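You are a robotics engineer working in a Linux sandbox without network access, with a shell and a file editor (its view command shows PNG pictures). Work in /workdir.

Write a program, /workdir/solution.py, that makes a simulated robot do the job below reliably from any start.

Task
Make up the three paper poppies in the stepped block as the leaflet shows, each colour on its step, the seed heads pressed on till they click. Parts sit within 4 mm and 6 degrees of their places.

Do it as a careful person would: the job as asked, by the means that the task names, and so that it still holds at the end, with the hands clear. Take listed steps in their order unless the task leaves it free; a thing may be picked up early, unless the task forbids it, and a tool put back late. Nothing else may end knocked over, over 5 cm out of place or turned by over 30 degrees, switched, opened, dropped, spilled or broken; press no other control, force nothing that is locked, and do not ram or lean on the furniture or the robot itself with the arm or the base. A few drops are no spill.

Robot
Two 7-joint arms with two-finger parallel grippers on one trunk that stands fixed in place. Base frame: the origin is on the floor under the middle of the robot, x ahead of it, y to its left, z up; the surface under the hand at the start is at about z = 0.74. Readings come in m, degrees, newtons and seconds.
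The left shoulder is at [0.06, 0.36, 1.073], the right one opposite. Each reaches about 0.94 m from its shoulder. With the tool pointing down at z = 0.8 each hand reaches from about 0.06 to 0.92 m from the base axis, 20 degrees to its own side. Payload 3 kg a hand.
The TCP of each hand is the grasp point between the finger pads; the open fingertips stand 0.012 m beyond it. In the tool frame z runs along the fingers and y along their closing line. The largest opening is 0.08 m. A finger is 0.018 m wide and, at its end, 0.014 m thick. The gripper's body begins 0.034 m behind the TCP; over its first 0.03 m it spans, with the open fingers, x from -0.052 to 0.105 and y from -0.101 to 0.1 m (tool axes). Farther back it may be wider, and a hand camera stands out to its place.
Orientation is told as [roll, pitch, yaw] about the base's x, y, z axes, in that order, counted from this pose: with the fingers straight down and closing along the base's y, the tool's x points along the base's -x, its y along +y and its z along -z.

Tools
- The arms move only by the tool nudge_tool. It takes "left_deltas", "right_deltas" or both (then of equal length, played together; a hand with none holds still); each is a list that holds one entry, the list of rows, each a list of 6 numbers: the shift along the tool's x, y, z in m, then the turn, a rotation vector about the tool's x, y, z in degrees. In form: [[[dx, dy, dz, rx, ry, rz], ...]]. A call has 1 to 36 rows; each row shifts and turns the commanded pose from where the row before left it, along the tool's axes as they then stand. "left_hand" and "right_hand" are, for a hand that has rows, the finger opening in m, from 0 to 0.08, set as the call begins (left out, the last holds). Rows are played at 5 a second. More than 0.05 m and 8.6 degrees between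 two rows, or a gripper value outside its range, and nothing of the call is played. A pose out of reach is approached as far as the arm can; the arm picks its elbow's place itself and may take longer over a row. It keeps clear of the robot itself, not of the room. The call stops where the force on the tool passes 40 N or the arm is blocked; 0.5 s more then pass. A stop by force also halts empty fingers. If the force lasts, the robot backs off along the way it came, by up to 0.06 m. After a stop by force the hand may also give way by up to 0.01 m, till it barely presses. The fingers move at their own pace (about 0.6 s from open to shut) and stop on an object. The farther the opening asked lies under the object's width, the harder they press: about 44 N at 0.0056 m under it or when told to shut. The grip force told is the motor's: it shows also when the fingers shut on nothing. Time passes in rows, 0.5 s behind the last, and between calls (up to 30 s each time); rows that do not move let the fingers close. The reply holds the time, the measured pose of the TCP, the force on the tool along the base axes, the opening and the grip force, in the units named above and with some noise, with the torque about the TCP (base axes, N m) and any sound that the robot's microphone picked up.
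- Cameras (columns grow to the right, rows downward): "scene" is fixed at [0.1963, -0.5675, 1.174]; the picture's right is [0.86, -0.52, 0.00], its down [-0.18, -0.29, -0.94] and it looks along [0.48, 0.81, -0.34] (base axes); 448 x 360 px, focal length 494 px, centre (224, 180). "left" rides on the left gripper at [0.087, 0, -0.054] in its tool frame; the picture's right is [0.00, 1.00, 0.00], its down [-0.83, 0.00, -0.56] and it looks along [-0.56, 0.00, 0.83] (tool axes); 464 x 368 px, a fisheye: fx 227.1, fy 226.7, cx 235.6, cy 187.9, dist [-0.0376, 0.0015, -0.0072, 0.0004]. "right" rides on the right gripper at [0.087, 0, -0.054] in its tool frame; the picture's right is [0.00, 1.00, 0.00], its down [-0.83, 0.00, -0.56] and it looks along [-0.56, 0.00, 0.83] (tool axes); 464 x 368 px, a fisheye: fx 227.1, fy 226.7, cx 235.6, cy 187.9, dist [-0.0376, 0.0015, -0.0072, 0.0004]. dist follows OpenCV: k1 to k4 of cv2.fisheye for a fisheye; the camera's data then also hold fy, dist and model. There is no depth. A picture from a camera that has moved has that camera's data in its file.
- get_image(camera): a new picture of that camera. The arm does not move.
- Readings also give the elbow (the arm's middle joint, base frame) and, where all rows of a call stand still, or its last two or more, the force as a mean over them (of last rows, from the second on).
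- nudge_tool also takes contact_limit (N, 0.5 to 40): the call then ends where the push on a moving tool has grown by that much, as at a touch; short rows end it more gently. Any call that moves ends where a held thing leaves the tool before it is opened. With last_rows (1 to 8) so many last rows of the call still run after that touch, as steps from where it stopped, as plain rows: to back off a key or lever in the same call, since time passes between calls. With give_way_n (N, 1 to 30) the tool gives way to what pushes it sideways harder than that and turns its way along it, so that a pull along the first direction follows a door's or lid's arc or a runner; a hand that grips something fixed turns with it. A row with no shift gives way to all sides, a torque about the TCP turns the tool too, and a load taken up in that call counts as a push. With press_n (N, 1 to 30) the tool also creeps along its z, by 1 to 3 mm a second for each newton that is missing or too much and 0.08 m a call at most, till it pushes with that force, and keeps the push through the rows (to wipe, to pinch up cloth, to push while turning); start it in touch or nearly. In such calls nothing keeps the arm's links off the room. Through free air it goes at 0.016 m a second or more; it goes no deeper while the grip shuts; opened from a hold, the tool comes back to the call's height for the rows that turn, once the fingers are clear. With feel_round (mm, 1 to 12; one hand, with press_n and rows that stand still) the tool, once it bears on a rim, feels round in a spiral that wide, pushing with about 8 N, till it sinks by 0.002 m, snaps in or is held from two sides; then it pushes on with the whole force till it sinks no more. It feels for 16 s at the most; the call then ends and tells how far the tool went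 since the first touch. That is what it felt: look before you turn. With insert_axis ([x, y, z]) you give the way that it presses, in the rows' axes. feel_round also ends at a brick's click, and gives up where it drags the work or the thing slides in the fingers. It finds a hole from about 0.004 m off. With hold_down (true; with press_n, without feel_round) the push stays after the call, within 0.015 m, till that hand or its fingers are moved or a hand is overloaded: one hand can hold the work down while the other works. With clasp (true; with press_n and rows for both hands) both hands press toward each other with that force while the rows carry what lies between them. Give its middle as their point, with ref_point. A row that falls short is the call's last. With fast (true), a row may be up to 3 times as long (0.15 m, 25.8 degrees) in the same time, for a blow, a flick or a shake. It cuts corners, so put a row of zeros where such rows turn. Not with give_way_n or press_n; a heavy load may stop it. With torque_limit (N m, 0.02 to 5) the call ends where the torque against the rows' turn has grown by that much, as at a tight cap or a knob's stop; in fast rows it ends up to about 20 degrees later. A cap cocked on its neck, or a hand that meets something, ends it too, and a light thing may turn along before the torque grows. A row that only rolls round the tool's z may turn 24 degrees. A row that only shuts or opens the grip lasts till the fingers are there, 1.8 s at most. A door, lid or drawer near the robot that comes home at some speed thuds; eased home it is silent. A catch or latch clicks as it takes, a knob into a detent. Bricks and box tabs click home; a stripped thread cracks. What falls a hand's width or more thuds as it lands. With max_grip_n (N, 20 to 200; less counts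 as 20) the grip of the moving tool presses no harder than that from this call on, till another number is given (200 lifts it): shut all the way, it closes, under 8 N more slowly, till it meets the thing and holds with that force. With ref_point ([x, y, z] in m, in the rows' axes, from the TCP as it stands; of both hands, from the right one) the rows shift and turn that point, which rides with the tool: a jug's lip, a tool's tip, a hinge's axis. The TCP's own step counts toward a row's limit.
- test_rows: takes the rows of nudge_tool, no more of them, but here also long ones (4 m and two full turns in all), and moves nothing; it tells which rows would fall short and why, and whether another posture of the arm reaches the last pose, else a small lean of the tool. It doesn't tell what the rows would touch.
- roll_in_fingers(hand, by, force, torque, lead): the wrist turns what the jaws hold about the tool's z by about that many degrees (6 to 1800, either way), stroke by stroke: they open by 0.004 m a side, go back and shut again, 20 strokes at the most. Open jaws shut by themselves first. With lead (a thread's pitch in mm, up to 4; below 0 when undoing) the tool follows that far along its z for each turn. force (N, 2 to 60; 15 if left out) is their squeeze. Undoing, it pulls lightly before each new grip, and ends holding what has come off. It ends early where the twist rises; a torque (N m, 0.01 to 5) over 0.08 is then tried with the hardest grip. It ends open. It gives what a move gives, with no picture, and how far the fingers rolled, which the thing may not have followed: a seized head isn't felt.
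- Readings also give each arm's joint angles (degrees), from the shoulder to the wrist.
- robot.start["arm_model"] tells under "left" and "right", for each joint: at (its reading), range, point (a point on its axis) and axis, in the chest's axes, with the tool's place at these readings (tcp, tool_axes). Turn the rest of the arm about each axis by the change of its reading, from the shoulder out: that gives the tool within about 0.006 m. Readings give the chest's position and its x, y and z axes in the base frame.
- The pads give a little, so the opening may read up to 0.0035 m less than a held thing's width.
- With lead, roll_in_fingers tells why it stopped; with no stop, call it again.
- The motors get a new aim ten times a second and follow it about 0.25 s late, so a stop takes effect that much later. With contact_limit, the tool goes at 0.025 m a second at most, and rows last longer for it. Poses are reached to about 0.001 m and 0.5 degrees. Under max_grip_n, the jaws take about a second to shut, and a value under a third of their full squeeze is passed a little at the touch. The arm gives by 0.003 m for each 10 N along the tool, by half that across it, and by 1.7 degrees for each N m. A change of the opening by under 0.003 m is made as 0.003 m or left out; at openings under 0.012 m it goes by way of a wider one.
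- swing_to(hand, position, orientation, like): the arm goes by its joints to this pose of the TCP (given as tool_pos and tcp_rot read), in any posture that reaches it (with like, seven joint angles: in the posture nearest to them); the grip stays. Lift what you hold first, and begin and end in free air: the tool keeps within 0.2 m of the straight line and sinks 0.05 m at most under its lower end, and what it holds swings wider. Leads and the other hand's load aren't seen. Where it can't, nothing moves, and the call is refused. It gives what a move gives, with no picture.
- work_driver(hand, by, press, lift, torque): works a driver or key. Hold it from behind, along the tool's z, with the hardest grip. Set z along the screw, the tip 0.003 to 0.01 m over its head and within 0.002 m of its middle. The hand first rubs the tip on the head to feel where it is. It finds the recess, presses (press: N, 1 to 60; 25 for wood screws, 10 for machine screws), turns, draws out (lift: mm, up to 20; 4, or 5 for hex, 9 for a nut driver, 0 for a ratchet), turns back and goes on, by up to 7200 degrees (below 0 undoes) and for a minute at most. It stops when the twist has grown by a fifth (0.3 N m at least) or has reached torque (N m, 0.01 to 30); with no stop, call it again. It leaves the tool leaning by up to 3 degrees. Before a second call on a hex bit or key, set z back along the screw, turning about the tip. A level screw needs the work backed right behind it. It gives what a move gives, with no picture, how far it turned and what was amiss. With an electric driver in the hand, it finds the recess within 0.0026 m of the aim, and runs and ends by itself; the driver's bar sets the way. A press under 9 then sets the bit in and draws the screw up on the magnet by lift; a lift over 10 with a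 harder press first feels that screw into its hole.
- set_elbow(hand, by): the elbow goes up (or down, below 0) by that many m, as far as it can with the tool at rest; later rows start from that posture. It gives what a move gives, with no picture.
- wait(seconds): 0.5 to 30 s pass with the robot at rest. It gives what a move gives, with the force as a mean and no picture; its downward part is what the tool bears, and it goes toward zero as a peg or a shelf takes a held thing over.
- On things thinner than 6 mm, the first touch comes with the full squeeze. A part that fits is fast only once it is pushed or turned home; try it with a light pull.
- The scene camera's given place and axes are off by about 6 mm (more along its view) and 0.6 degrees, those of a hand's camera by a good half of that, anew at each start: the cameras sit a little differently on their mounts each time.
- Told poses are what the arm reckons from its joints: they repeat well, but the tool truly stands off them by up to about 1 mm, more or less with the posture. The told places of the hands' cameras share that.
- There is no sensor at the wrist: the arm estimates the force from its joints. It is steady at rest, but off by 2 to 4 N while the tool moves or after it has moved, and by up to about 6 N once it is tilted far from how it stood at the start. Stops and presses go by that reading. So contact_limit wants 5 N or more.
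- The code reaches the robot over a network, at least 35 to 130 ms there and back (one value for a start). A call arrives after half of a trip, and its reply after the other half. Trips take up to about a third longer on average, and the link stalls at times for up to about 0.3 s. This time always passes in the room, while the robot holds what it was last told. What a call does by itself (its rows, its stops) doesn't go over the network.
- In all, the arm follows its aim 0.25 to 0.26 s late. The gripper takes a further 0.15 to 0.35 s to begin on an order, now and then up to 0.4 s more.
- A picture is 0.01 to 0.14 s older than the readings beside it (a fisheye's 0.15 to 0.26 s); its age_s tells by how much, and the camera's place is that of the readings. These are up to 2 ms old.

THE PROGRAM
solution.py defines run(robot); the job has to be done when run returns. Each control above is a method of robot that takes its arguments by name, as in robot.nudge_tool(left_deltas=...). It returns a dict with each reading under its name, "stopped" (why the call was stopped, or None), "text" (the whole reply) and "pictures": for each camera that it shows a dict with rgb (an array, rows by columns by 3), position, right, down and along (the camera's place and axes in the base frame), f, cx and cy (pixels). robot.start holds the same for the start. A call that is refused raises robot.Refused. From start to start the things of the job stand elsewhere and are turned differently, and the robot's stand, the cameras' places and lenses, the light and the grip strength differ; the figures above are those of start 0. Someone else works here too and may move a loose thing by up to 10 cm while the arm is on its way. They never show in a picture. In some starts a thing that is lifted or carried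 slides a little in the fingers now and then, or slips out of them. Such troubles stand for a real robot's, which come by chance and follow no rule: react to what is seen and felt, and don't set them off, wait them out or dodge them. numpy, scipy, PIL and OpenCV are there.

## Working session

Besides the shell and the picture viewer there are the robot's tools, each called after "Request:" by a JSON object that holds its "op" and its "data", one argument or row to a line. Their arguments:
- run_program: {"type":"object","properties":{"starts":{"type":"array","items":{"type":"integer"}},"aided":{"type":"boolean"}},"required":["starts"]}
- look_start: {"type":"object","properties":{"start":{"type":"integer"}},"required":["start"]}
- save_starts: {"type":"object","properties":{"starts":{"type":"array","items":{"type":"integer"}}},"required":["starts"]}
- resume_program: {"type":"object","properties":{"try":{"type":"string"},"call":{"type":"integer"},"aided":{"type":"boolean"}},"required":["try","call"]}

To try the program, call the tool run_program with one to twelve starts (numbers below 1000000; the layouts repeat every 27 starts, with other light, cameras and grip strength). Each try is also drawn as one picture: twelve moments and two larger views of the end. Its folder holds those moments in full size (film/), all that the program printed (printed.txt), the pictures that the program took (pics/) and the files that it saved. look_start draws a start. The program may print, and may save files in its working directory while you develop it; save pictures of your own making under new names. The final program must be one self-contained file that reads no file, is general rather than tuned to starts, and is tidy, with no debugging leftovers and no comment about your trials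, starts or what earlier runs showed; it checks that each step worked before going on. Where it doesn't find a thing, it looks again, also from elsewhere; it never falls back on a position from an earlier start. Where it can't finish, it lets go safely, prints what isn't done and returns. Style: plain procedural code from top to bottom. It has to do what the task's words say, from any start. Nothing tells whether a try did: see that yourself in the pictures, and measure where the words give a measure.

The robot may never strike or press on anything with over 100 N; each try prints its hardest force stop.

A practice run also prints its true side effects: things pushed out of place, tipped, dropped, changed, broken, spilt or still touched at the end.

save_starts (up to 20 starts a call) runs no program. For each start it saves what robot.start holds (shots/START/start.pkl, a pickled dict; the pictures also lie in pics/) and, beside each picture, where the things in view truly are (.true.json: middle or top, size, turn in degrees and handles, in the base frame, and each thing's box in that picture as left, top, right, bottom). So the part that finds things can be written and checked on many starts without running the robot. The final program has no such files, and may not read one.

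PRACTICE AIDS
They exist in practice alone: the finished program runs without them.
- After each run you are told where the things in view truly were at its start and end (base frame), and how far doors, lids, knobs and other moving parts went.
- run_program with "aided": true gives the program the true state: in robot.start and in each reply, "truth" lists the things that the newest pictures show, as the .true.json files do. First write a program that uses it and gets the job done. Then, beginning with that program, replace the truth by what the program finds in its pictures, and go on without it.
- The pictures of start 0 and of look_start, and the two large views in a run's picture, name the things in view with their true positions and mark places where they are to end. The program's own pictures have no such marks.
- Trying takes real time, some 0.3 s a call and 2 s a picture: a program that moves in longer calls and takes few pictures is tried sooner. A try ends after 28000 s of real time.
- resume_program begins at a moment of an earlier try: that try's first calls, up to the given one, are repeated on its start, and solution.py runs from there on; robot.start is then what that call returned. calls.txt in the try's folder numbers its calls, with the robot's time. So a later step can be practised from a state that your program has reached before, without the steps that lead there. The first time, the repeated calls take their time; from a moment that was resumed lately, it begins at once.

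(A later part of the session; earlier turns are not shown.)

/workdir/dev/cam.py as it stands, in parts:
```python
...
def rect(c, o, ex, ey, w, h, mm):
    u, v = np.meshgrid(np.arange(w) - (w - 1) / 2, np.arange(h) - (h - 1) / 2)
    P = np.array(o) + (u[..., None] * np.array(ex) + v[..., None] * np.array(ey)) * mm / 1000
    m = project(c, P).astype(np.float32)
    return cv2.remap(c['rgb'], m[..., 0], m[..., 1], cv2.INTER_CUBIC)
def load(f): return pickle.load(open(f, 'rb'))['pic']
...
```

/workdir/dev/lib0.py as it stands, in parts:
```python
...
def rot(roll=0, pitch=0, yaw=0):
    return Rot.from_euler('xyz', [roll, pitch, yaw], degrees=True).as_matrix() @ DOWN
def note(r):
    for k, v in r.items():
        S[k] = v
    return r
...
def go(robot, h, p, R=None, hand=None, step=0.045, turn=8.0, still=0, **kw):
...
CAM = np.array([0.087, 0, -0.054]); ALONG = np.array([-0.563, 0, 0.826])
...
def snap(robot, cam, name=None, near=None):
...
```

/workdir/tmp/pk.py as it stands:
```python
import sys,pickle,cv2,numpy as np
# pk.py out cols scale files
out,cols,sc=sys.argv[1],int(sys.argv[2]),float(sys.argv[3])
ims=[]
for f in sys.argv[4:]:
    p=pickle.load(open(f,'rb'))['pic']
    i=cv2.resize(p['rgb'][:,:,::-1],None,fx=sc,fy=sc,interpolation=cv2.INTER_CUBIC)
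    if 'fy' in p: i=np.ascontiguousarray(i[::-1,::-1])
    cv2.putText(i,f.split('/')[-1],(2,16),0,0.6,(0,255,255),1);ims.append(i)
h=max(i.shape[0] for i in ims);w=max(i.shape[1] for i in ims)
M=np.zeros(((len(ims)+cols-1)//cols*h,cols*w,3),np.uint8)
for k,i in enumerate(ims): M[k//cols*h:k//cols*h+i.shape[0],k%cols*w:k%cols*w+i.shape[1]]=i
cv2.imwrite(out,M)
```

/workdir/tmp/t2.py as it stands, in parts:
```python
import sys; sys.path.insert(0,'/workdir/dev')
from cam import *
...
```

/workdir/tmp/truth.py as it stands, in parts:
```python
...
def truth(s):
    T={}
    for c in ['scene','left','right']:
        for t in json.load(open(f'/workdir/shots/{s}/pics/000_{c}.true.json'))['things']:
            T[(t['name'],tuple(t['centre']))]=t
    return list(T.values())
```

```bash
cd /workdir; D=$(ls -d runs/* | tail -1); grep -v -E "poppy stem|cup|collar" $D/printed.txt | head -22| cut -c1-150; python3 tmp/pk.py tmp/z.png 4 1 $D/h{0,2,3,4,5,6,7,11}.pkl
```

```text
go r [ 0.551 -0.087  0.83 ] err [-0.1 -0.1  0. ] 0.24 F [-1.4, -1.3, -0.9] op 0.0353 0.0  
     seed head [0.551, -0.087, 0.749] -5.0 90 [0.74, 0.758]
go r [ 0.54  -0.086  0.754] err [-0.5  0.7  0.2] 0.3 F [0.9, -0.7, -0.2] op 0.0353 0.0  
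grip r 0.0 F [-1.5, -0.6, 1.1] op 0.017 21.9  
     h0 seed head [0.551, -0.087, 0.749] -93.0 90 [0.74, 0.758]
go r [ 0.54  -0.086  0.95 ] err [-0.2 -0.6 -0.5] 0.22 F [0.4, -1.6, -1.1] op 0.017 21.7  
go r [ 0.45   -0.0113  0.9958] err [ 0.  -0.7 -0.3] 0.23 F [1.9, 0.9, 1.3] op 0.017 21.7  
     h1 seed head [0.45, 0.0, 1.0] -90.0 45 [0.982, 1.017]
go l [0.6  0.3  1.05] err [-0.5  0.  -0.5] 0.25 F [0.0, -0.7, 0.7] op 0.0578 0.1  
go l [0.45   0.0566 1.0566] err [-0.7 -0.2 -1.6] 0.24 F [0.3, -1.7, 1.2] op 0.03 0.1  
     h2 seed head [0.45, 0.0, 1.0] -90.0 45 [0.983, 1.017]
     h3 seed head [0.45, 0.0, 1.0] -90.0 45 [0.983, 1.017]
go l [0.45   0.0095 1.0095] err [-0.1  0.2 -1.3] 0.31 F [-0.4, -2.6, 2.4] op 0.03 0.1  
     h4 seed head [0.45, 0.0, 1.0] -90.0 45 [0.983, 1.017]
     h5 seed head [0.45, 0.0, 1.0] -90.0 45 [0.983, 1.017]
grip l 0.0 F [-0.9, -2.4, 2.0] op 0.0166 44.0  
grip r 0.035 F [1.6, -1.1, 0.9] op 0.035 0.1  
go l [0.45   0.0566 1.0566] err [-0.6 -0.2 -1. ] 0.31 F [1.3, -2.5, 1.1] op 0.0166 44.7  
go r [ 0.45 -0.3   1.05] err [-0.4 -0.6 -0.1] 0.32 F [1.1, -0.6, 0.7] op 0.035 0.0  
go l [0.6544 0.3304 1.    ] err [-0.2 -0.1 -0.3] 0.57 F [-2.3, -0.1, -1.3] op 0.0166 44.0  
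go l [0.6544 0.3304 0.95  ] err [-0.3  0.1  0.3] 0.57 F [-0.5, -2.9, 1.0] op 0.0166 44.1  
     h7 seed head [0.655, 0.33, 0.938] 0.0 1 [0.922, 0.954]
```

View /workdir/tmp/z.png

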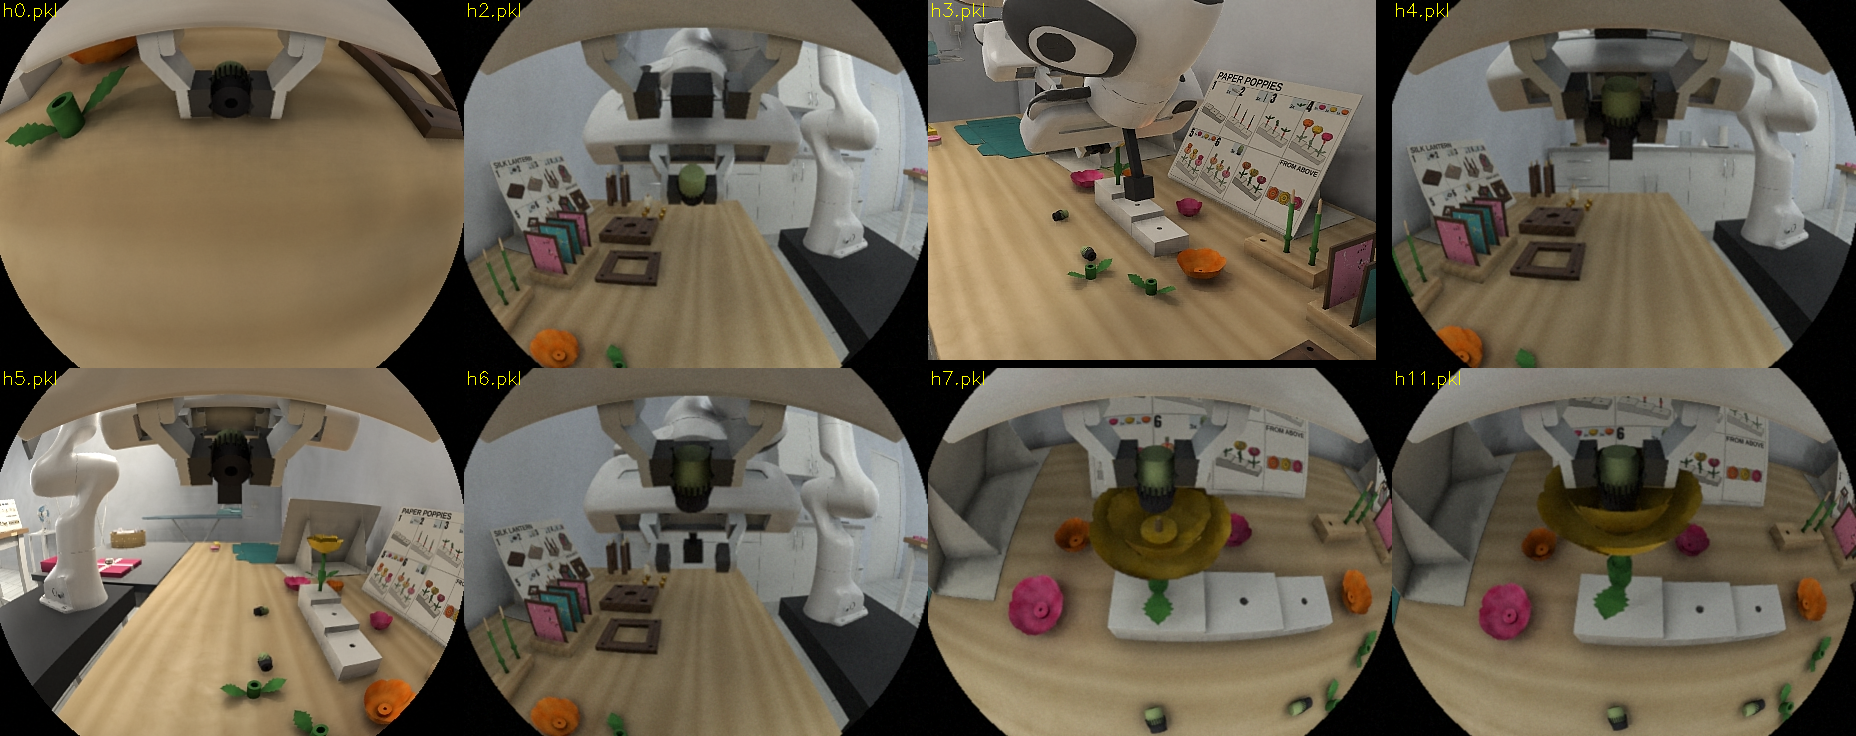

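```bash
cd /workdir
cat > dev/e6.py <<'E'
def run(robot):
    note(robot.start)
    A=rot(0,-56,90)
    go(robot,'right',np.array([0.5,-0.2,1.1])-A@CAM,A)
    for i,y in enumerate((0,90,-90,-180)):
        if y==-90: go(robot,'left',[0.5,0.2,1.0],rot(0,0,0))
        r=go(robot,'left',[0.5,0.2,1.0],rot(0,0,y),hand=0.03,still=2)
        snap(robot,'right','k%d'%i)
    r=note(robot.get_image(camera='left')); print([k for k in r])
E
cat dev/lib0.py dev/e6.py > solution.py
```

```text
(no output)
```

Request:
{"op": "run_program", "data": {
  "starts": [0]
}}

```text
start 0: the program ran to its end; ended at 18 s after 11 calls; force stops 0; side effects: none; picture: runs/012_start0/film.png
truly, at the start (base frame, m): stepped block middle [0.649, 0.236, 0.767], turned -93.0 degrees; poppy stem middle [0.783, 0.013, 0.814], turned -85.0 degrees; leaf collar middle [0.482, 0.094, 0.751], turned -173.0 degrees; large orange petal cup middle [0.643, 0.011, 0.754], turned 101.0 degrees; small orange petal cup middle [0.758, 0.451, 0.753], turned -163.0 degrees; poppy stem middle [0.787, -0.038, 0.814], turned -85.0 degrees; leaf collar middle [0.545, 0.006, 0.751], turned 119.0 degrees; large yellow petal cup middle [0.441, 0.45, 0.754], turned 124.0 degrees; small yellow petal cup middle [0.538, 0.256, 0.753], turned 4.0 degrees; poppy stem middle [0.792, -0.09, 0.814], turned -85.0 degrees; leaf collar middle [0.408, 0.226, 0.751], turned 86.0 degrees; large pink petal cup middle [0.647, 0.482, 0.754], turned 48.0 degrees; small pink petal cup middle [0.766, 0.222, 0.753], turned -37.0 degrees; seed head middle [0.523, 0.334, 0.749], turned 15.0 degrees; seed head middle [0.505, 0.157, 0.749], turned 93.0 degrees; seed head middle [0.551, -0.087, 0.749], turned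 -5.0 degrees
truly, at the end (base frame, m): stepped block middle [0.649, 0.236, 0.767], turned -93.0 degrees; poppy stem middle [0.783, 0.013, 0.814], turned -85.0 degrees; leaf collar middle [0.482, 0.094, 0.751], turned -173.0 degrees; large orange petal cup middle [0.643, 0.011, 0.754], turned 101.0 degrees; small orange petal cup middle [0.758, 0.451, 0.753], turned -163.0 degrees; poppy stem middle [0.787, -0.038, 0.814], turned -85.0 degrees; leaf collar middle [0.545, 0.006, 0.751], turned 119.0 degrees; large yellow petal cup middle [0.441, 0.45, 0.754], turned 124.0 degrees; small yellow petal cup middle [0.538, 0.256, 0.753], turned 4.0 degrees; poppy stem middle [0.792, -0.09, 0.814], turned -85.0 degrees; leaf collar middle [0.408, 0.226, 0.751], turned 86.0 degrees; large pink petal cup middle [0.647, 0.482, 0.754], turned 48.0 degrees; small pink petal cup middle [0.766, 0.222, 0.753], turned -37.0 degrees; seed head middle [0.523, 0.334, 0.749], turned 15.0 degrees; seed head middle [0.505, 0.157, 0.749], turned 93.0 degrees; seed head middle [0.551, -0.087, 0.749], turned -5.0 degrees
go r [ 0.5    -0.1066  1.1419] err [-0.6 -0.1  0.4] 0.4 F [2.2, -1.3, 1.3] op 0.0799 0.0  
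go l [0.5 0.2 1. ] err [ 0.4 -0.7 -0.2] 0.14 F [0.3, -1.2, 0.6] op 0.0298 0.1  
go l [0.5 0.2 1. ] err [ 0.4 -0.3 -0.4] 0.3 F [-0.5, -1.9, 2.2] op 0.0298 0.1  
go l [0.5 0.2 1. ] err [ 0.1 -0.5 -0.2] 0.17 F [-1.0, -0.8, 1.9] op 0.0298 0.0  
go l [0.5 0.2 1. ] err [ 0.4 -0.3  0.1] 0.24 F [0.6, 0.0, 0.2] op 0.0298 0.0  
go l [0.5 0.2 1. ] err [ 0.4 -0.6  0.3] 0.2 F [0.6, -1.4, 1.7] op 0.0298 0.0  
['stopped', 'text', 'taken', 'pictures']
```

```bash
cd /workdir; D=$(ls -d runs/* | tail -1); cat > tmp/t3.py <<E
import sys; sys.path.insert(0,'/workdir/dev')
from cam import *
ims=[]
for k in range(4):
    c=load('$D/k%d.pkl'%k)
    i=rect(c,[0.5,0.2,1.12],[1,0,0],[0,0,-1],460,500,0.6)[:,:,::-1].copy()
    for z in range(0,280,20):
        v=int(249.5+(120-z)/.6); cv2.line(i,(0,v),(460,v),(0,0,255) if z%100==0 else (120,120,200),1); cv2.putText(i,str(z),(0,v-2),0,.4,(0,0,255))
    for x in range(-120,121,20):
        u=int(229.5+x/.6); cv2.line(i,(u,0),(u,500),(255,0,0) if x%100==0 else (200,140,120),1)
    ims.append(i)
cv2.imwrite('tmp/z.png',np.hstack(ims))
E
python3 tmp/t3.py
```

```text
(no output)
```

View /workdir/tmp/z.png

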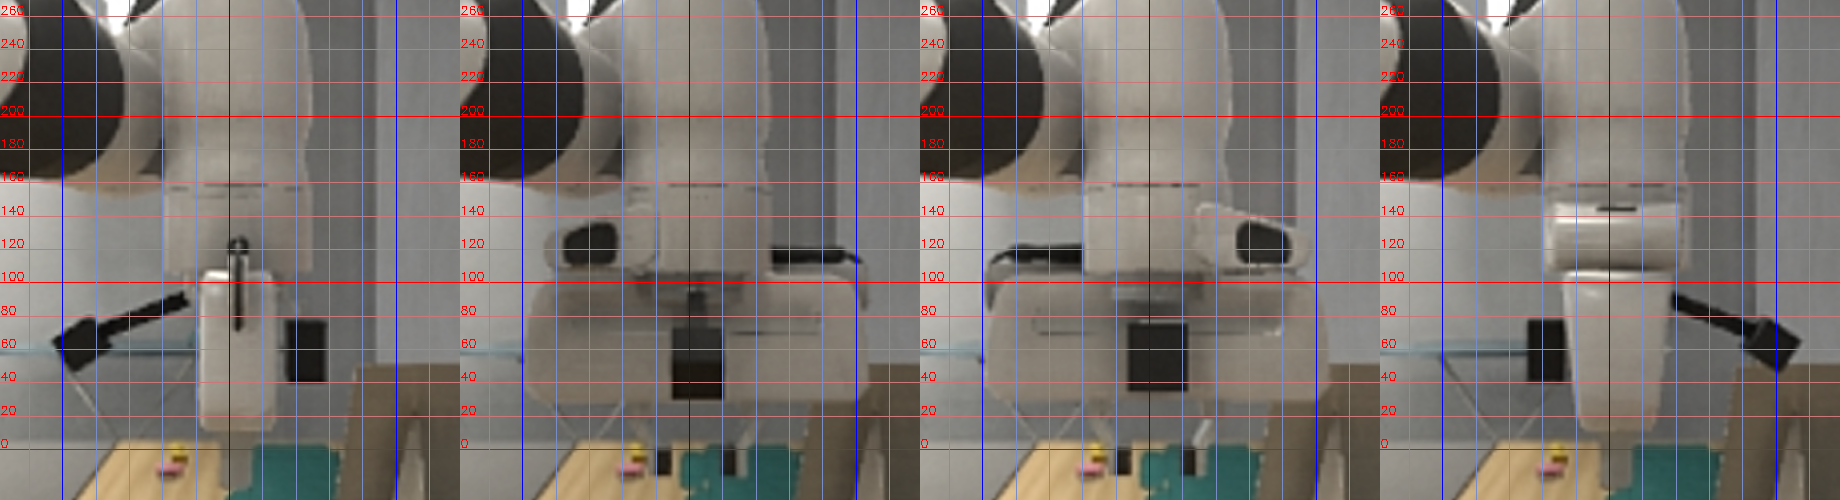

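```bash
cd /workdir && ls -la . dev tmp runs
```

```text
.:
total 40
drwxr-xr-x  8 agent agent 4096 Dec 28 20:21 .
drwxr-xr-x 22 root  root  4096 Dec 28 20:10 ..
drwxr-xr-x  2 agent agent 4096 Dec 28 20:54 dev
drwxr-xr-x  2 agent agent 4096 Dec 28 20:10 pics
drwxr-xr-x 12 agent agent 4096 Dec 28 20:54 runs
drwxr-xr-x 42 agent agent 4096 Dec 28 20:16 shots
-rw-r--r--  1 agent agent 3470 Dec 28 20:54 solution.py
drwxr-xr-x  3 agent agent 4096 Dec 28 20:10 start0
drwxr-xr-x  2 agent agent 4096 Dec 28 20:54 tmp

dev:
total 40
drwxr-xr-x 2 agent agent 4096 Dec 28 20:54 .
drwxr-xr-x 8 agent agent 4096 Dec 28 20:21 ..
-rw-r--r-- 1 agent agent 1871 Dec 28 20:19 cam.py
-rw-r--r-- 1 agent agent  918 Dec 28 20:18 e1.py
-rw-r--r-- 1 agent agent 1580 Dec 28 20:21 e2.py
-rw-r--r-- 1 agent agent 1143 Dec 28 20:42 e3.py
-rw-r--r-- 1 agent agent 2595 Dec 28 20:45 e4.py
-rw-r--r-- 1 agent agent 1545 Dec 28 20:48 e5.py
-rw-r--r-- 1 agent agent  389 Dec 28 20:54 e6.py
-rw-r--r-- 1 agent agent 3081 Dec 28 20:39 lib0.py

runs:
total 48
drwxr-xr-x 12 agent agent 4096 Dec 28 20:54 .
drwxr-xr-x  8 agent agent 4096 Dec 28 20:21 ..
drwxr-xr-x  3 agent agent 4096 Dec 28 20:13 002_start1
drwxr-xr-x  4 agent agent 4096 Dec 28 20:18 004_start0
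drwxr-xr-x  4 agent agent 4096 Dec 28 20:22 005_start0
drwxr-xr-x  4 agent agent 4096 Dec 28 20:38 006_start0
drwxr-xr-x  4 agent agent 4096 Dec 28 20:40 007_start0
drwxr-xr-x  4 agent agent 4096 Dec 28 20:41 008_start0
drwxr-xr-x  4 agent agent 4096 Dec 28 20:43 009_start27
drwxr-xr-x  4 agent agent 4096 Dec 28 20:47 010_start0
drwxr-xr-x  4 agent agent 4096 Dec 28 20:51 011_start0
drwxr-xr-x  4 agent agent 4096 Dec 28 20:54 012_start0

tmp:
total 10016
drwxr-xr-x 2 agent agent    4096 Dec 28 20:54 .
drwxr-xr-x 8 agent agent    4096 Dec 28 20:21 ..
-rw-r--r-- 1 agent agent  313123 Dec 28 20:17 lay.png
-rw-r--r-- 1 agent agent    1341 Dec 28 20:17 lay.py
-rw-r--r-- 1 agent agent 3119222 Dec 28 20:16 m1.png
-rw-r--r-- 1 agent agent 2886749 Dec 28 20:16 m2.png
-rw-r--r-- 1 agent agent     620 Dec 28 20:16 mont.py
-rw-r--r-- 1 agent agent     639 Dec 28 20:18 pk.py
-rw-r--r-- 1 agent agent    1556 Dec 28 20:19 t1.py
-rw-r--r-- 1 agent agent     856 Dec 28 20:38 t2.py
-rw-r--r-- 1 agent agent     570 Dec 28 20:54 t3.py
-rw-r--r-- 1 agent agent     247 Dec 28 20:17 truth.py
-rw-r--r-- 1 agent agent 1010951 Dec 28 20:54 z.png
-rw-r--r-- 1 agent agent 2881825 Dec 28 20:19 z2.png
```

```bash
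cd /workdir && cat dev/lib0.py dev/e4.py dev/e5.py dev/cam.py tmp/pk.py tmp/truth.py tmp/lay.py
```

```text
import numpy as np, cv2, pickle
from scipy.spatial.transform import Rotation as Rot
DOWN = np.diag([-1.0, 1.0, -1.0])
S = {}; AIM = {}
def rot(roll=0, pitch=0, yaw=0):
    return Rot.from_euler('xyz', [roll, pitch, yaw], degrees=True).as_matrix() @ DOWN
def note(r):
    for k, v in r.items():
        S[k] = v
    return r
def pose(h):
    return np.array(S[h + '_tool_pos'], float), rot(*S[h + '_tcp_rot'])
def rows_to(p0, R0, p1, R1, step=0.045, turn=8.0):
    rv = Rot.from_matrix(R0.T @ R1).as_rotvec(degrees=True)
    n = max(1, int(np.ceil(max(np.linalg.norm(p1 - p0) / step, np.linalg.norm(rv) / turn))))
    rows = []
    for i in range(n):
        Ri = R0 @ Rot.from_rotvec(rv * i / n, degrees=True).as_matrix()
        rows.append([float(v) for v in np.r_[Ri.T @ (p1 - p0) / n, rv / n]])
    return rows
def go(robot, h, p, R=None, hand=None, step=0.045, turn=8.0, still=0, **kw):
    p0, R0 = AIM.get(h) or pose(h)
    R = R0 if R is None else R
    p = np.array(p, float)
    rows = rows_to(p0, R0, p, R, step, turn) + [[0.0] * 6] * still
    if hand is not None: kw[h + '_hand'] = hand
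    for i in range(0, len(rows), 36):
        r = note(robot.nudge_tool(**{h + '_deltas': [rows[i:i + 36]]}, **kw))
        if r['stopped']: break
    p1, R1 = pose(h)
    AIM[h] = None if (r['stopped'] or 'press_n' in kw or np.linalg.norm(p1-p) > 0.004) else (p, R)
    print('go', h[0], np.round(p, 4), 'err', np.round((p1 - p) * 1000, 1), round(np.degrees(Rot.from_matrix(R1.T @ R).magnitude()), 2), 'F', r[h + '_contact_force'], 'op', r[h + '_opening'], r[h + '_finger_force'], (r['stopped'] or '')[:60], extra(r) or '')
    return r
def extra(r):
    return [l for l in r['text'].split('\n') if not l.startswith(('left_', 'right_', 'chest', 'time_s', 'pictures', 'left joints', 'right joints', 'stopped in'))]
def grip(robot, h, w, n=4, **kw):
    r = note(robot.nudge_tool(**{h + '_deltas': [[[0.0] * 6] * n], h + '_hand': w}, **kw))
    print('grip', h[0], w, 'F', r[h + '_contact_force'], 'op', r[h + '_opening'], r[h + '_finger_force'], (r['stopped'] or '')[:60], extra(r) or '')
    return r
CAM = np.array([0.087, 0, -0.054]); ALONG = np.array([-0.563, 0, 0.826])
def view_pose(target, R, d):
    return np.array(target) - R @ (CAM + ALONG * d)
def snap(robot, cam, name=None, near=None):
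    r = robot.get_image(camera=cam)
    p = r['pictures'][cam]
    if name:
        pickle.dump({'pic': p, 'truth': r.get('truth'), 'state': {k: v for k, v in S.items() if k not in ('pictures',)}}, open(name + '.pkl', 'wb'))
    if near is not None:
        for t in r['truth']:
            if np.hypot(t['centre'][0]-near[0], t['centre'][1]-near[1]) < 0.03: print('    ', name, t['name'], t['centre'], t['yaw'], t['tilt'], t['foot_top_z'])
    return p

def where(robot, name, near, cam='left'):
    T=[t for t in robot.get_image(camera=cam)['truth'] if t['name']==name]
    t=min(T,key=lambda t:np.hypot(t['centre'][0]-near[0],t['centre'][1]-near[1]))
    print('    ', t['name'], t['centre'], t['yaw'], t['tilt'], t['foot_top_z'])
    return np.array(t['centre'][:2]), t['yaw']
def run(robot):
    note(robot.start)
    h='left'
    go(robot,'right',[0.45,-0.35,1.05],rot())
    s=np.array([0.783,0.013]); R=rot(0,-20,0)
    go(robot,h,[*s,0.95],R,hand=0.03)
    go(robot,h,[*s,0.853],R,step=0.02)
    grip(robot,h,0.0,n=8,max_grip_n=40)
    go(robot,h,[*s,0.96],R,step=0.02)
    b=np.array([0.649,0.236])+0.094*np.array([np.cos(np.radians(87)),np.sin(np.radians(87))])
    go(robot,h,[*b,0.96],R)
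    for d in ((0,.001),(0,.002),(0,-.001),(0,-.002),(0,.003),(.002,0),(-.002,0),(0,0)):
        go(robot,h,[*(b+d),0.906],R,step=0.01,still=1)
        print(d)
        r=go(robot,h,[*(b+d),0.87 if d==(0,0) else 0.89],R,step=0.002,contact_limit=6)
    grip(robot,h,0.03)
    go(robot,h,[*b,0.95],R,step=0.02)
    snap(robot,h,'d4',b)
    c=np.array([0.408,0.226]); R=rot(0,0,-94+180)
    go(robot,h,[*c,0.95],R)
    go(robot,h,[*c,0.8],R,hand=0.035)
    c,y=where(robot,'leaf collar',c)
    go(robot,h,[*c,0.759],R,step=0.01)
    grip(robot,h,0.0,n=8,max_grip_n=20)
    go(robot,h,[*c,0.95],R)
    R=rot()
    go(robot,h,[*b,0.95],R)
    snap(robot,h,'e0',b)
    for d in ((0,.001),(0,.002),(0,-.001),(0,-.002),(.002,0),(-.002,0),(0,0)):
        go(robot,h,[*(b+d),0.93],R,step=0.01,still=1)
        print(d)
        r=go(robot,h,[*(b+d),0.88 if d==(0,0) else 0.893],R,step=0.003,contact_limit=6)
    snap(robot,h,'e1',b)
    grip(robot,h,0.03)
    go(robot,h,[*b,0.95],R,step=0.02)
    snap(robot,h,'e2',b)
    c=np.array([0.441,0.45])
    go(robot,h,[*c,0.95],R)
    go(robot,h,[*c,0.8],R,hand=0.026,still=3)
    c,y=where(robot,'large yellow petal cup',c)
    go(robot,h,[*c,0.771],R,step=0.01)
    grip(robot,h,0.0395,n=5)
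    go(robot,h,[*c,0.96],R)
    go(robot,h,[*b,0.96],R)
    snap(robot,h,'f0',b)
    for d in ((0,.001),(0,.002),(0,-.002),(0,.003),(.002,0),(-.002,0),(0,0)):
        go(robot,h,[*(b+d),0.944],R,step=0.01,still=1)
        print(d)
        r=go(robot,h,[*(b+d),0.905 if d==(0,0) else 0.928],R,step=0.003,contact_limit=6)
    snap(robot,h,'f1',b)
    grip(robot,h,0.026)
    go(robot,h,[*b,0.96],R,step=0.02)
    snap(robot,h,'f2',b)
    c=np.array([0.538,0.256])
    go(robot,h,[*c,0.96],R,hand=0.075)
    go(robot,h,[*c,0.8],R,still=3)
    c,y=where(robot,'small yellow petal cup',c)
    go(robot,h,[*c,0.769],R,step=0.01)
    grip(robot,h,0.0,n=8,max_grip_n=20)
    go(robot,h,[*c,0.96],R)
    go(robot,h,[*b,0.96],R)
    snap(robot,h,'g0',b)
    go(robot,h,[*b,0.94],R,step=0.01)
    go(robot,h,[*b,0.91],R,step=0.003,contact_limit=6)
    snap(robot,h,'g1',b)
    grip(robot,h,0.058)
    go(robot,h,[*b,0.96],R,step=0.02)
    snap(robot,h,'g2',b)
def run(robot):
    note(robot.start)
    h='right'
    c=np.array([0.551,-0.087]); R=rot(0,0,-5)
    go(robot,h,[*c,0.83],R,hand=0.035,still=3)
    c,y=where(robot,'seed head',c,'right')
    g=c-0.011*np.array([np.cos(np.radians(y)),np.sin(np.radians(y))])
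    go(robot,h,[*g,0.754],R,step=0.015)
    grip(robot,h,0.0,n=8,max_grip_n=25)
    snap(robot,h,'h0',c)
    go(robot,h,[*g,0.95],R)
    H=np.array([0.45,0.0,1.0])
    A=rot(0,-45,90); B=rot(0,-45,-90)
    go(robot,h,H-A@np.array([-0.011,0,0.005]),A)
    snap(robot,h,'h1',H)
    h='left'
    go(robot,h,[0.6,0.3,1.05],rot())
    go(robot,h,H-B[:,2]*0.08,B,hand=0.03)
    snap(robot,h,'h2',H)
    snap(robot,'scene','h3',H)
    go(robot,h,H-B[:,2]*0.0135,B,step=0.01,contact_limit=6)
    snap(robot,h,'h4',H)
    snap(robot,'right','h5',H)
    grip(robot,h,0.0,n=8,max_grip_n=200)
    grip(robot,'right',0.035)
    go(robot,h,H-B[:,2]*0.08,B,step=0.02)
    snap(robot,h,'h6')
    go(robot,'right',[0.45,-0.3,1.05],rot())
    b=np.array([0.649,0.236])+0.094*np.array([np.cos(np.radians(87)),np.sin(np.radians(87))])+[0.0005,0.0005]
    R=rot()
    go(robot,h,[*b,1.0],R)
    go(robot,h,[*b,0.95],R)
    snap(robot,h,'h7',b)
    go(robot,h,[*b,0.915],R,step=0.002,contact_limit=6)
    snap(robot,h,'h8',b)
    p=pose(h)[0]
    go(robot,h,p-[0,0,0.012],R,step=0.001,contact_limit=20)
    snap(robot,h,'h9',b)
    p=pose(h)[0]
    go(robot,h,p-[0,0,0.014],R,step=0.001,contact_limit=33)
    snap(robot,h,'h10',b)
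    grip(robot,h,0.024)
    go(robot,h,[*b,0.97],R)
    snap(robot,h,'h11',b)
import numpy as np, cv2, pickle
def axes(c): return np.array([c['right'], c['down'], c['along']], float)
def project(c, P):
    q = (np.asarray(P, float) - c['position']) @ axes(c).T
    if 'dist' in c:
        r = np.hypot(q[..., 0], q[..., 1]) + 1e-12
        t = np.arctan2(r, q[..., 2]); k = c['dist']
        s = t * (1 + k[0] * t**2 + k[1] * t**4 + k[2] * t**6 + k[3] * t**8) / r
    else:
        s = 1 / q[..., 2]
    return np.stack([c['cx'] + c['f'] * q[..., 0] * s, c['cy'] + c.get('fy', c['f']) * q[..., 1] * s], -1)
def rays(c, uv):
    uv = np.asarray(uv, float)
    x = (uv[..., 0] - c['cx']) / c['f']; y = (uv[..., 1] - c['cy']) / c.get('fy', c['f'])
    if 'dist' in c:
        d = np.hypot(x, y) + 1e-12; t = d.copy(); k = c['dist']
        for _ in range(8):
            t = d / (1 + k[0] * t**2 + k[1] * t**4 + k[2] * t**6 + k[3] * t**8)
        v = np.stack([x / d * np.sin(t), y / d * np.sin(t), np.cos(t)], -1)
    else:
        v = np.stack([x, y, np.ones_like(x)], -1); v /= np.linalg.norm(v, axis=-1, keepdims=True)
    return v @ axes(c)
def on_z(c, uv, z):
    v = rays(c, uv); return c['position'] + v * ((z - c['position'][2]) / v[..., 2])[..., None]
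def tri(obs):
    A = np.zeros((3, 3)); b = np.zeros(3)
    for c, uv in obs:
        v = rays(c, uv); M = np.eye(3) - np.outer(v, v); A += M; b += M @ c['position']
    return np.linalg.solve(A, b)
def rect(c, o, ex, ey, w, h, mm):
    u, v = np.meshgrid(np.arange(w) - (w - 1) / 2, np.arange(h) - (h - 1) / 2)
    P = np.array(o) + (u[..., None] * np.array(ex) + v[..., None] * np.array(ey)) * mm / 1000
    m = project(c, P).astype(np.float32)
    return cv2.remap(c['rgb'], m[..., 0], m[..., 1], cv2.INTER_CUBIC)
def load(f): return pickle.load(open(f, 'rb'))['pic']
def U(x, y, sc=2, ox=0, oy=0):
    return np.array([463 - ((x - ox + .5) / sc - .5), 367 - ((y - oy + .5) / sc - .5)])
import sys,pickle,cv2,numpy as np
# pk.py out cols scale files
out,cols,sc=sys.argv[1],int(sys.argv[2]),float(sys.argv[3])
ims=[]
for f in sys.argv[4:]:
    p=pickle.load(open(f,'rb'))['pic']
    i=cv2.resize(p['rgb'][:,:,::-1],None,fx=sc,fy=sc,interpolation=cv2.INTER_CUBIC)
    if 'fy' in p: i=np.ascontiguousarray(i[::-1,::-1])
    cv2.putText(i,f.split('/')[-1],(2,16),0,0.6,(0,255,255),1);ims.append(i)
h=max(i.shape[0] for i in ims);w=max(i.shape[1] for i in ims)
M=np.zeros(((len(ims)+cols-1)//cols*h,cols*w,3),np.uint8)
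for k,i in enumerate(ims): M[k//cols*h:k//cols*h+i.shape[0],k%cols*w:k%cols*w+i.shape[1]]=i
cv2.imwrite(out,M)
import json,pickle
def truth(s):
    T={}
    for c in ['scene','left','right']:
        for t in json.load(open(f'/workdir/shots/{s}/pics/000_{c}.true.json'))['things']:
            T[(t['name'],tuple(t['centre']))]=t
    return list(T.values())
import cv2,numpy as np
from truth import truth
M=[]
for s in range(28):
    S=500
    im=np.full((330,470,3),255,np.uint8)
    P=lambda x,y:(int((0.68-y)*S),int((0.95-x)*S))
    for t in truth(s):
        c=t['centre'];n=t['name'];y=np.radians(t['yaw'])
        col=(0,150,0)
        if 'orange' in n: col=(0,128,255)
        if 'pink' in n: col=(180,50,255)
        if 'yellow' in n: col=(0,220,220)
        if 'cup' in n: cv2.circle(im,P(*c[:2]),int(t['size'][0]/2*S),col,-1)
        elif 'head' in n:
            cv2.circle(im,P(*c[:2]),5,(0,0,0),-1); cv2.line(im,P(*c[:2]),P(c[0]+.02*np.cos(y),c[1]+.02*np.sin(y)),(0,0,0),2)
        else:
            a,b=t['size'][:2]
            pts=[P(c[0]+u*a/2*np.cos(y)-v*b/2*np.sin(y),c[1]+u*a/2*np.sin(y)+v*b/2*np.cos(y)) for u,v in((1,1),(1,-1),(-1,-1),(-1,1))]
            cv2.fillPoly(im,[np.array(pts)],col if 'block' not in n else (150,150,150))
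            if 'block' in n: cv2.circle(im,P(c[0]+.12*np.cos(y),c[1]+.12*np.sin(y)),4,(0,0,255),-1)
    for x in(.4,.6,.8): cv2.line(im,P(x,.68),P(x,-.26),(220,220,220))
    for y in(-.2,0,.2,.4,.6): cv2.line(im,P(.3,y),P(.95,y),(220,220,220))
    cv2.putText(im,str(s),(5,20),0,.7,(0,0,0),2); cv2.rectangle(im,(0,0),(469,329),(0,0,0))
    M.append(im)
cv2.imwrite('/workdir/tmp/lay.png',np.vstack([np.hstack(M[i:i+4]) for i in range(0,28,4)]))
```

```bash
cd /workdir && python3 -c "
import sys; sys.path.insert(0,'tmp')
from truth import truth
for t in truth(0): print(t)
"; ls runs/010_start0 runs/004_start0 runs/005_start0 start0/pics; python3 tmp/pk.py tmp/z.png 3 1.4 runs/004_start0/a*.pkl
```

```text
{'name': 'stepped block', 'centre': [0.649, 0.236, 0.767], 'size': [0.282, 0.072, 0.054], 'yaw': -93.0, 'tilt': 0, 'foot_top_z': [0.74, 0.794], 'box': [365, 122, 457, 176]}
{'name': 'poppy stem', 'centre': [0.783, 0.013, 0.814], 'size': [0.016, 0.016, 0.137], 'yaw': -85.0, 'tilt': 0, 'foot_top_z': [0.746, 0.883], 'box': [327, 198, 351, 241]}
{'name': 'leaf collar', 'centre': [0.482, 0.094, 0.751], 'size': [0.088, 0.024, 0.021], 'yaw': -173.0, 'tilt': 0, 'foot_top_z': [0.74, 0.761], 'box': [372, 43, 404, 96]}
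{'name': 'large orange petal cup', 'centre': [0.643, 0.011, 0.754], 'size': [0.084, 0.08, 0.029], 'yaw': 101.0, 'tilt': 0, 'foot_top_z': [0.74, 0.769], 'box': [324, 120, 364, 162]}
{'name': 'small orange petal cup', 'centre': [0.758, 0.451, 0.753], 'size': [0.058, 0.055, 0.027], 'yaw': -163.0, 'tilt': 0, 'foot_top_z': [0.74, 0.767], 'box': [438, 181, 450, 198]}
{'name': 'poppy stem', 'centre': [0.787, -0.038, 0.814], 'size': [0.016, 0.016, 0.137], 'yaw': -85.0, 'tilt': 0, 'foot_top_z': [0.746, 0.883], 'box': [305, 201, 327, 243]}
{'name': 'leaf collar', 'centre': [0.545, 0.006, 0.751], 'size': [0.088, 0.024, 0.021], 'yaw': 119.0, 'tilt': 0, 'foot_top_z': [0.74, 0.761], 'box': [325, 74, 371, 108]}
{'name': 'large yellow petal cup', 'centre': [0.441, 0.45, 0.754], 'size': [0.084, 0.08, 0.029], 'yaw': 124.0, 'tilt': 0, 'foot_top_z': [0.74, 0.769], 'box': [461, 89, 467, 106]}
{'name': 'small yellow petal cup', 'centre': [0.538, 0.256, 0.753], 'size': [0.058, 0.055, 0.027], 'yaw': 4.0, 'tilt': 0, 'foot_top_z': [0.74, 0.767], 'box': [420, 94, 444, 126]}
{'name': 'poppy stem', 'centre': [0.792, -0.09, 0.814], 'size': [0.016, 0.016, 0.137], 'yaw': -85.0, 'tilt': 0, 'foot_top_z': [0.746, 0.883], 'box': [283, 202, 299, 246]}
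{'name': 'leaf collar', 'centre': [0.408, 0.226, 0.751], 'size': [0.088, 0.024, 0.021], 'yaw': 86.0, 'tilt': 0, 'foot_top_z': [0.74, 0.761], 'box': [416, 43, 443, 70]}
{'name': 'large pink petal cup', 'centre': [0.647, 0.482, 0.754], 'size': [0.084, 0.08, 0.029], 'yaw': 48.0, 'tilt': 0, 'foot_top_z': [0.74, 0.769], 'box': [451, 144, 469, 173]}
{'name': 'small pink petal cup', 'centre': [0.766, 0.222, 0.753], 'size': [0.058, 0.055, 0.027], 'yaw': -37.0, 'tilt': 0, 'foot_top_z': [0.74, 0.767], 'box': [390, 182, 408, 202]}
{'name': 'seed head', 'centre': [0.523, 0.334, 0.749], 'size': [0.018, 0.018, 0.031], 'yaw': 15.0, 'tilt': 90, 'foot_top_z': [0.74, 0.758], 'box': [440, 100, 452, 118]}
{'name': 'seed head', 'centre': [0.505, 0.157, 0.749], 'size': [0.018, 0.018, 0.031], 'yaw': 93.0, 'tilt': 90, 'foot_top_z': [0.74, 0.758], 'box': [396, 78, 413, 94]}
{'name': 'seed head', 'centre': [0.551, -0.087, 0.749], 'size': [0.018, 0.018, 0.031], 'yaw': -5.0, 'tilt': 90, 'foot_top_z': [0.74, 0.758], 'box': [293, 78, 308, 97]}
runs/004_start0:
a0.pkl
a1.pkl
a2.pkl
a3.pkl
a4.pkl
a5.pkl
a6.pkl
a7.pkl
a8.pkl
calls.txt
film
film.png
pics
printed.txt
solution.py

runs/005_start0:
b0.pkl
b1.pkl
b2.pkl
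b3.pkl
b4.pkl
b5.pkl
calls.txt
film
film.png
pics
printed.txt
solution.py

runs/010_start0:
calls.txt
d4.pkl
e0.pkl
e1.pkl
e2.pkl
f0.pkl
f1.pkl
f2.pkl
film
film.png
g0.pkl
g1.pkl
g2.pkl
pics
printed.txt
solution.py

start0/pics:
000_left.json
000_left.png
000_right.json
000_right.png
000_scene.json
000_scene.png
```

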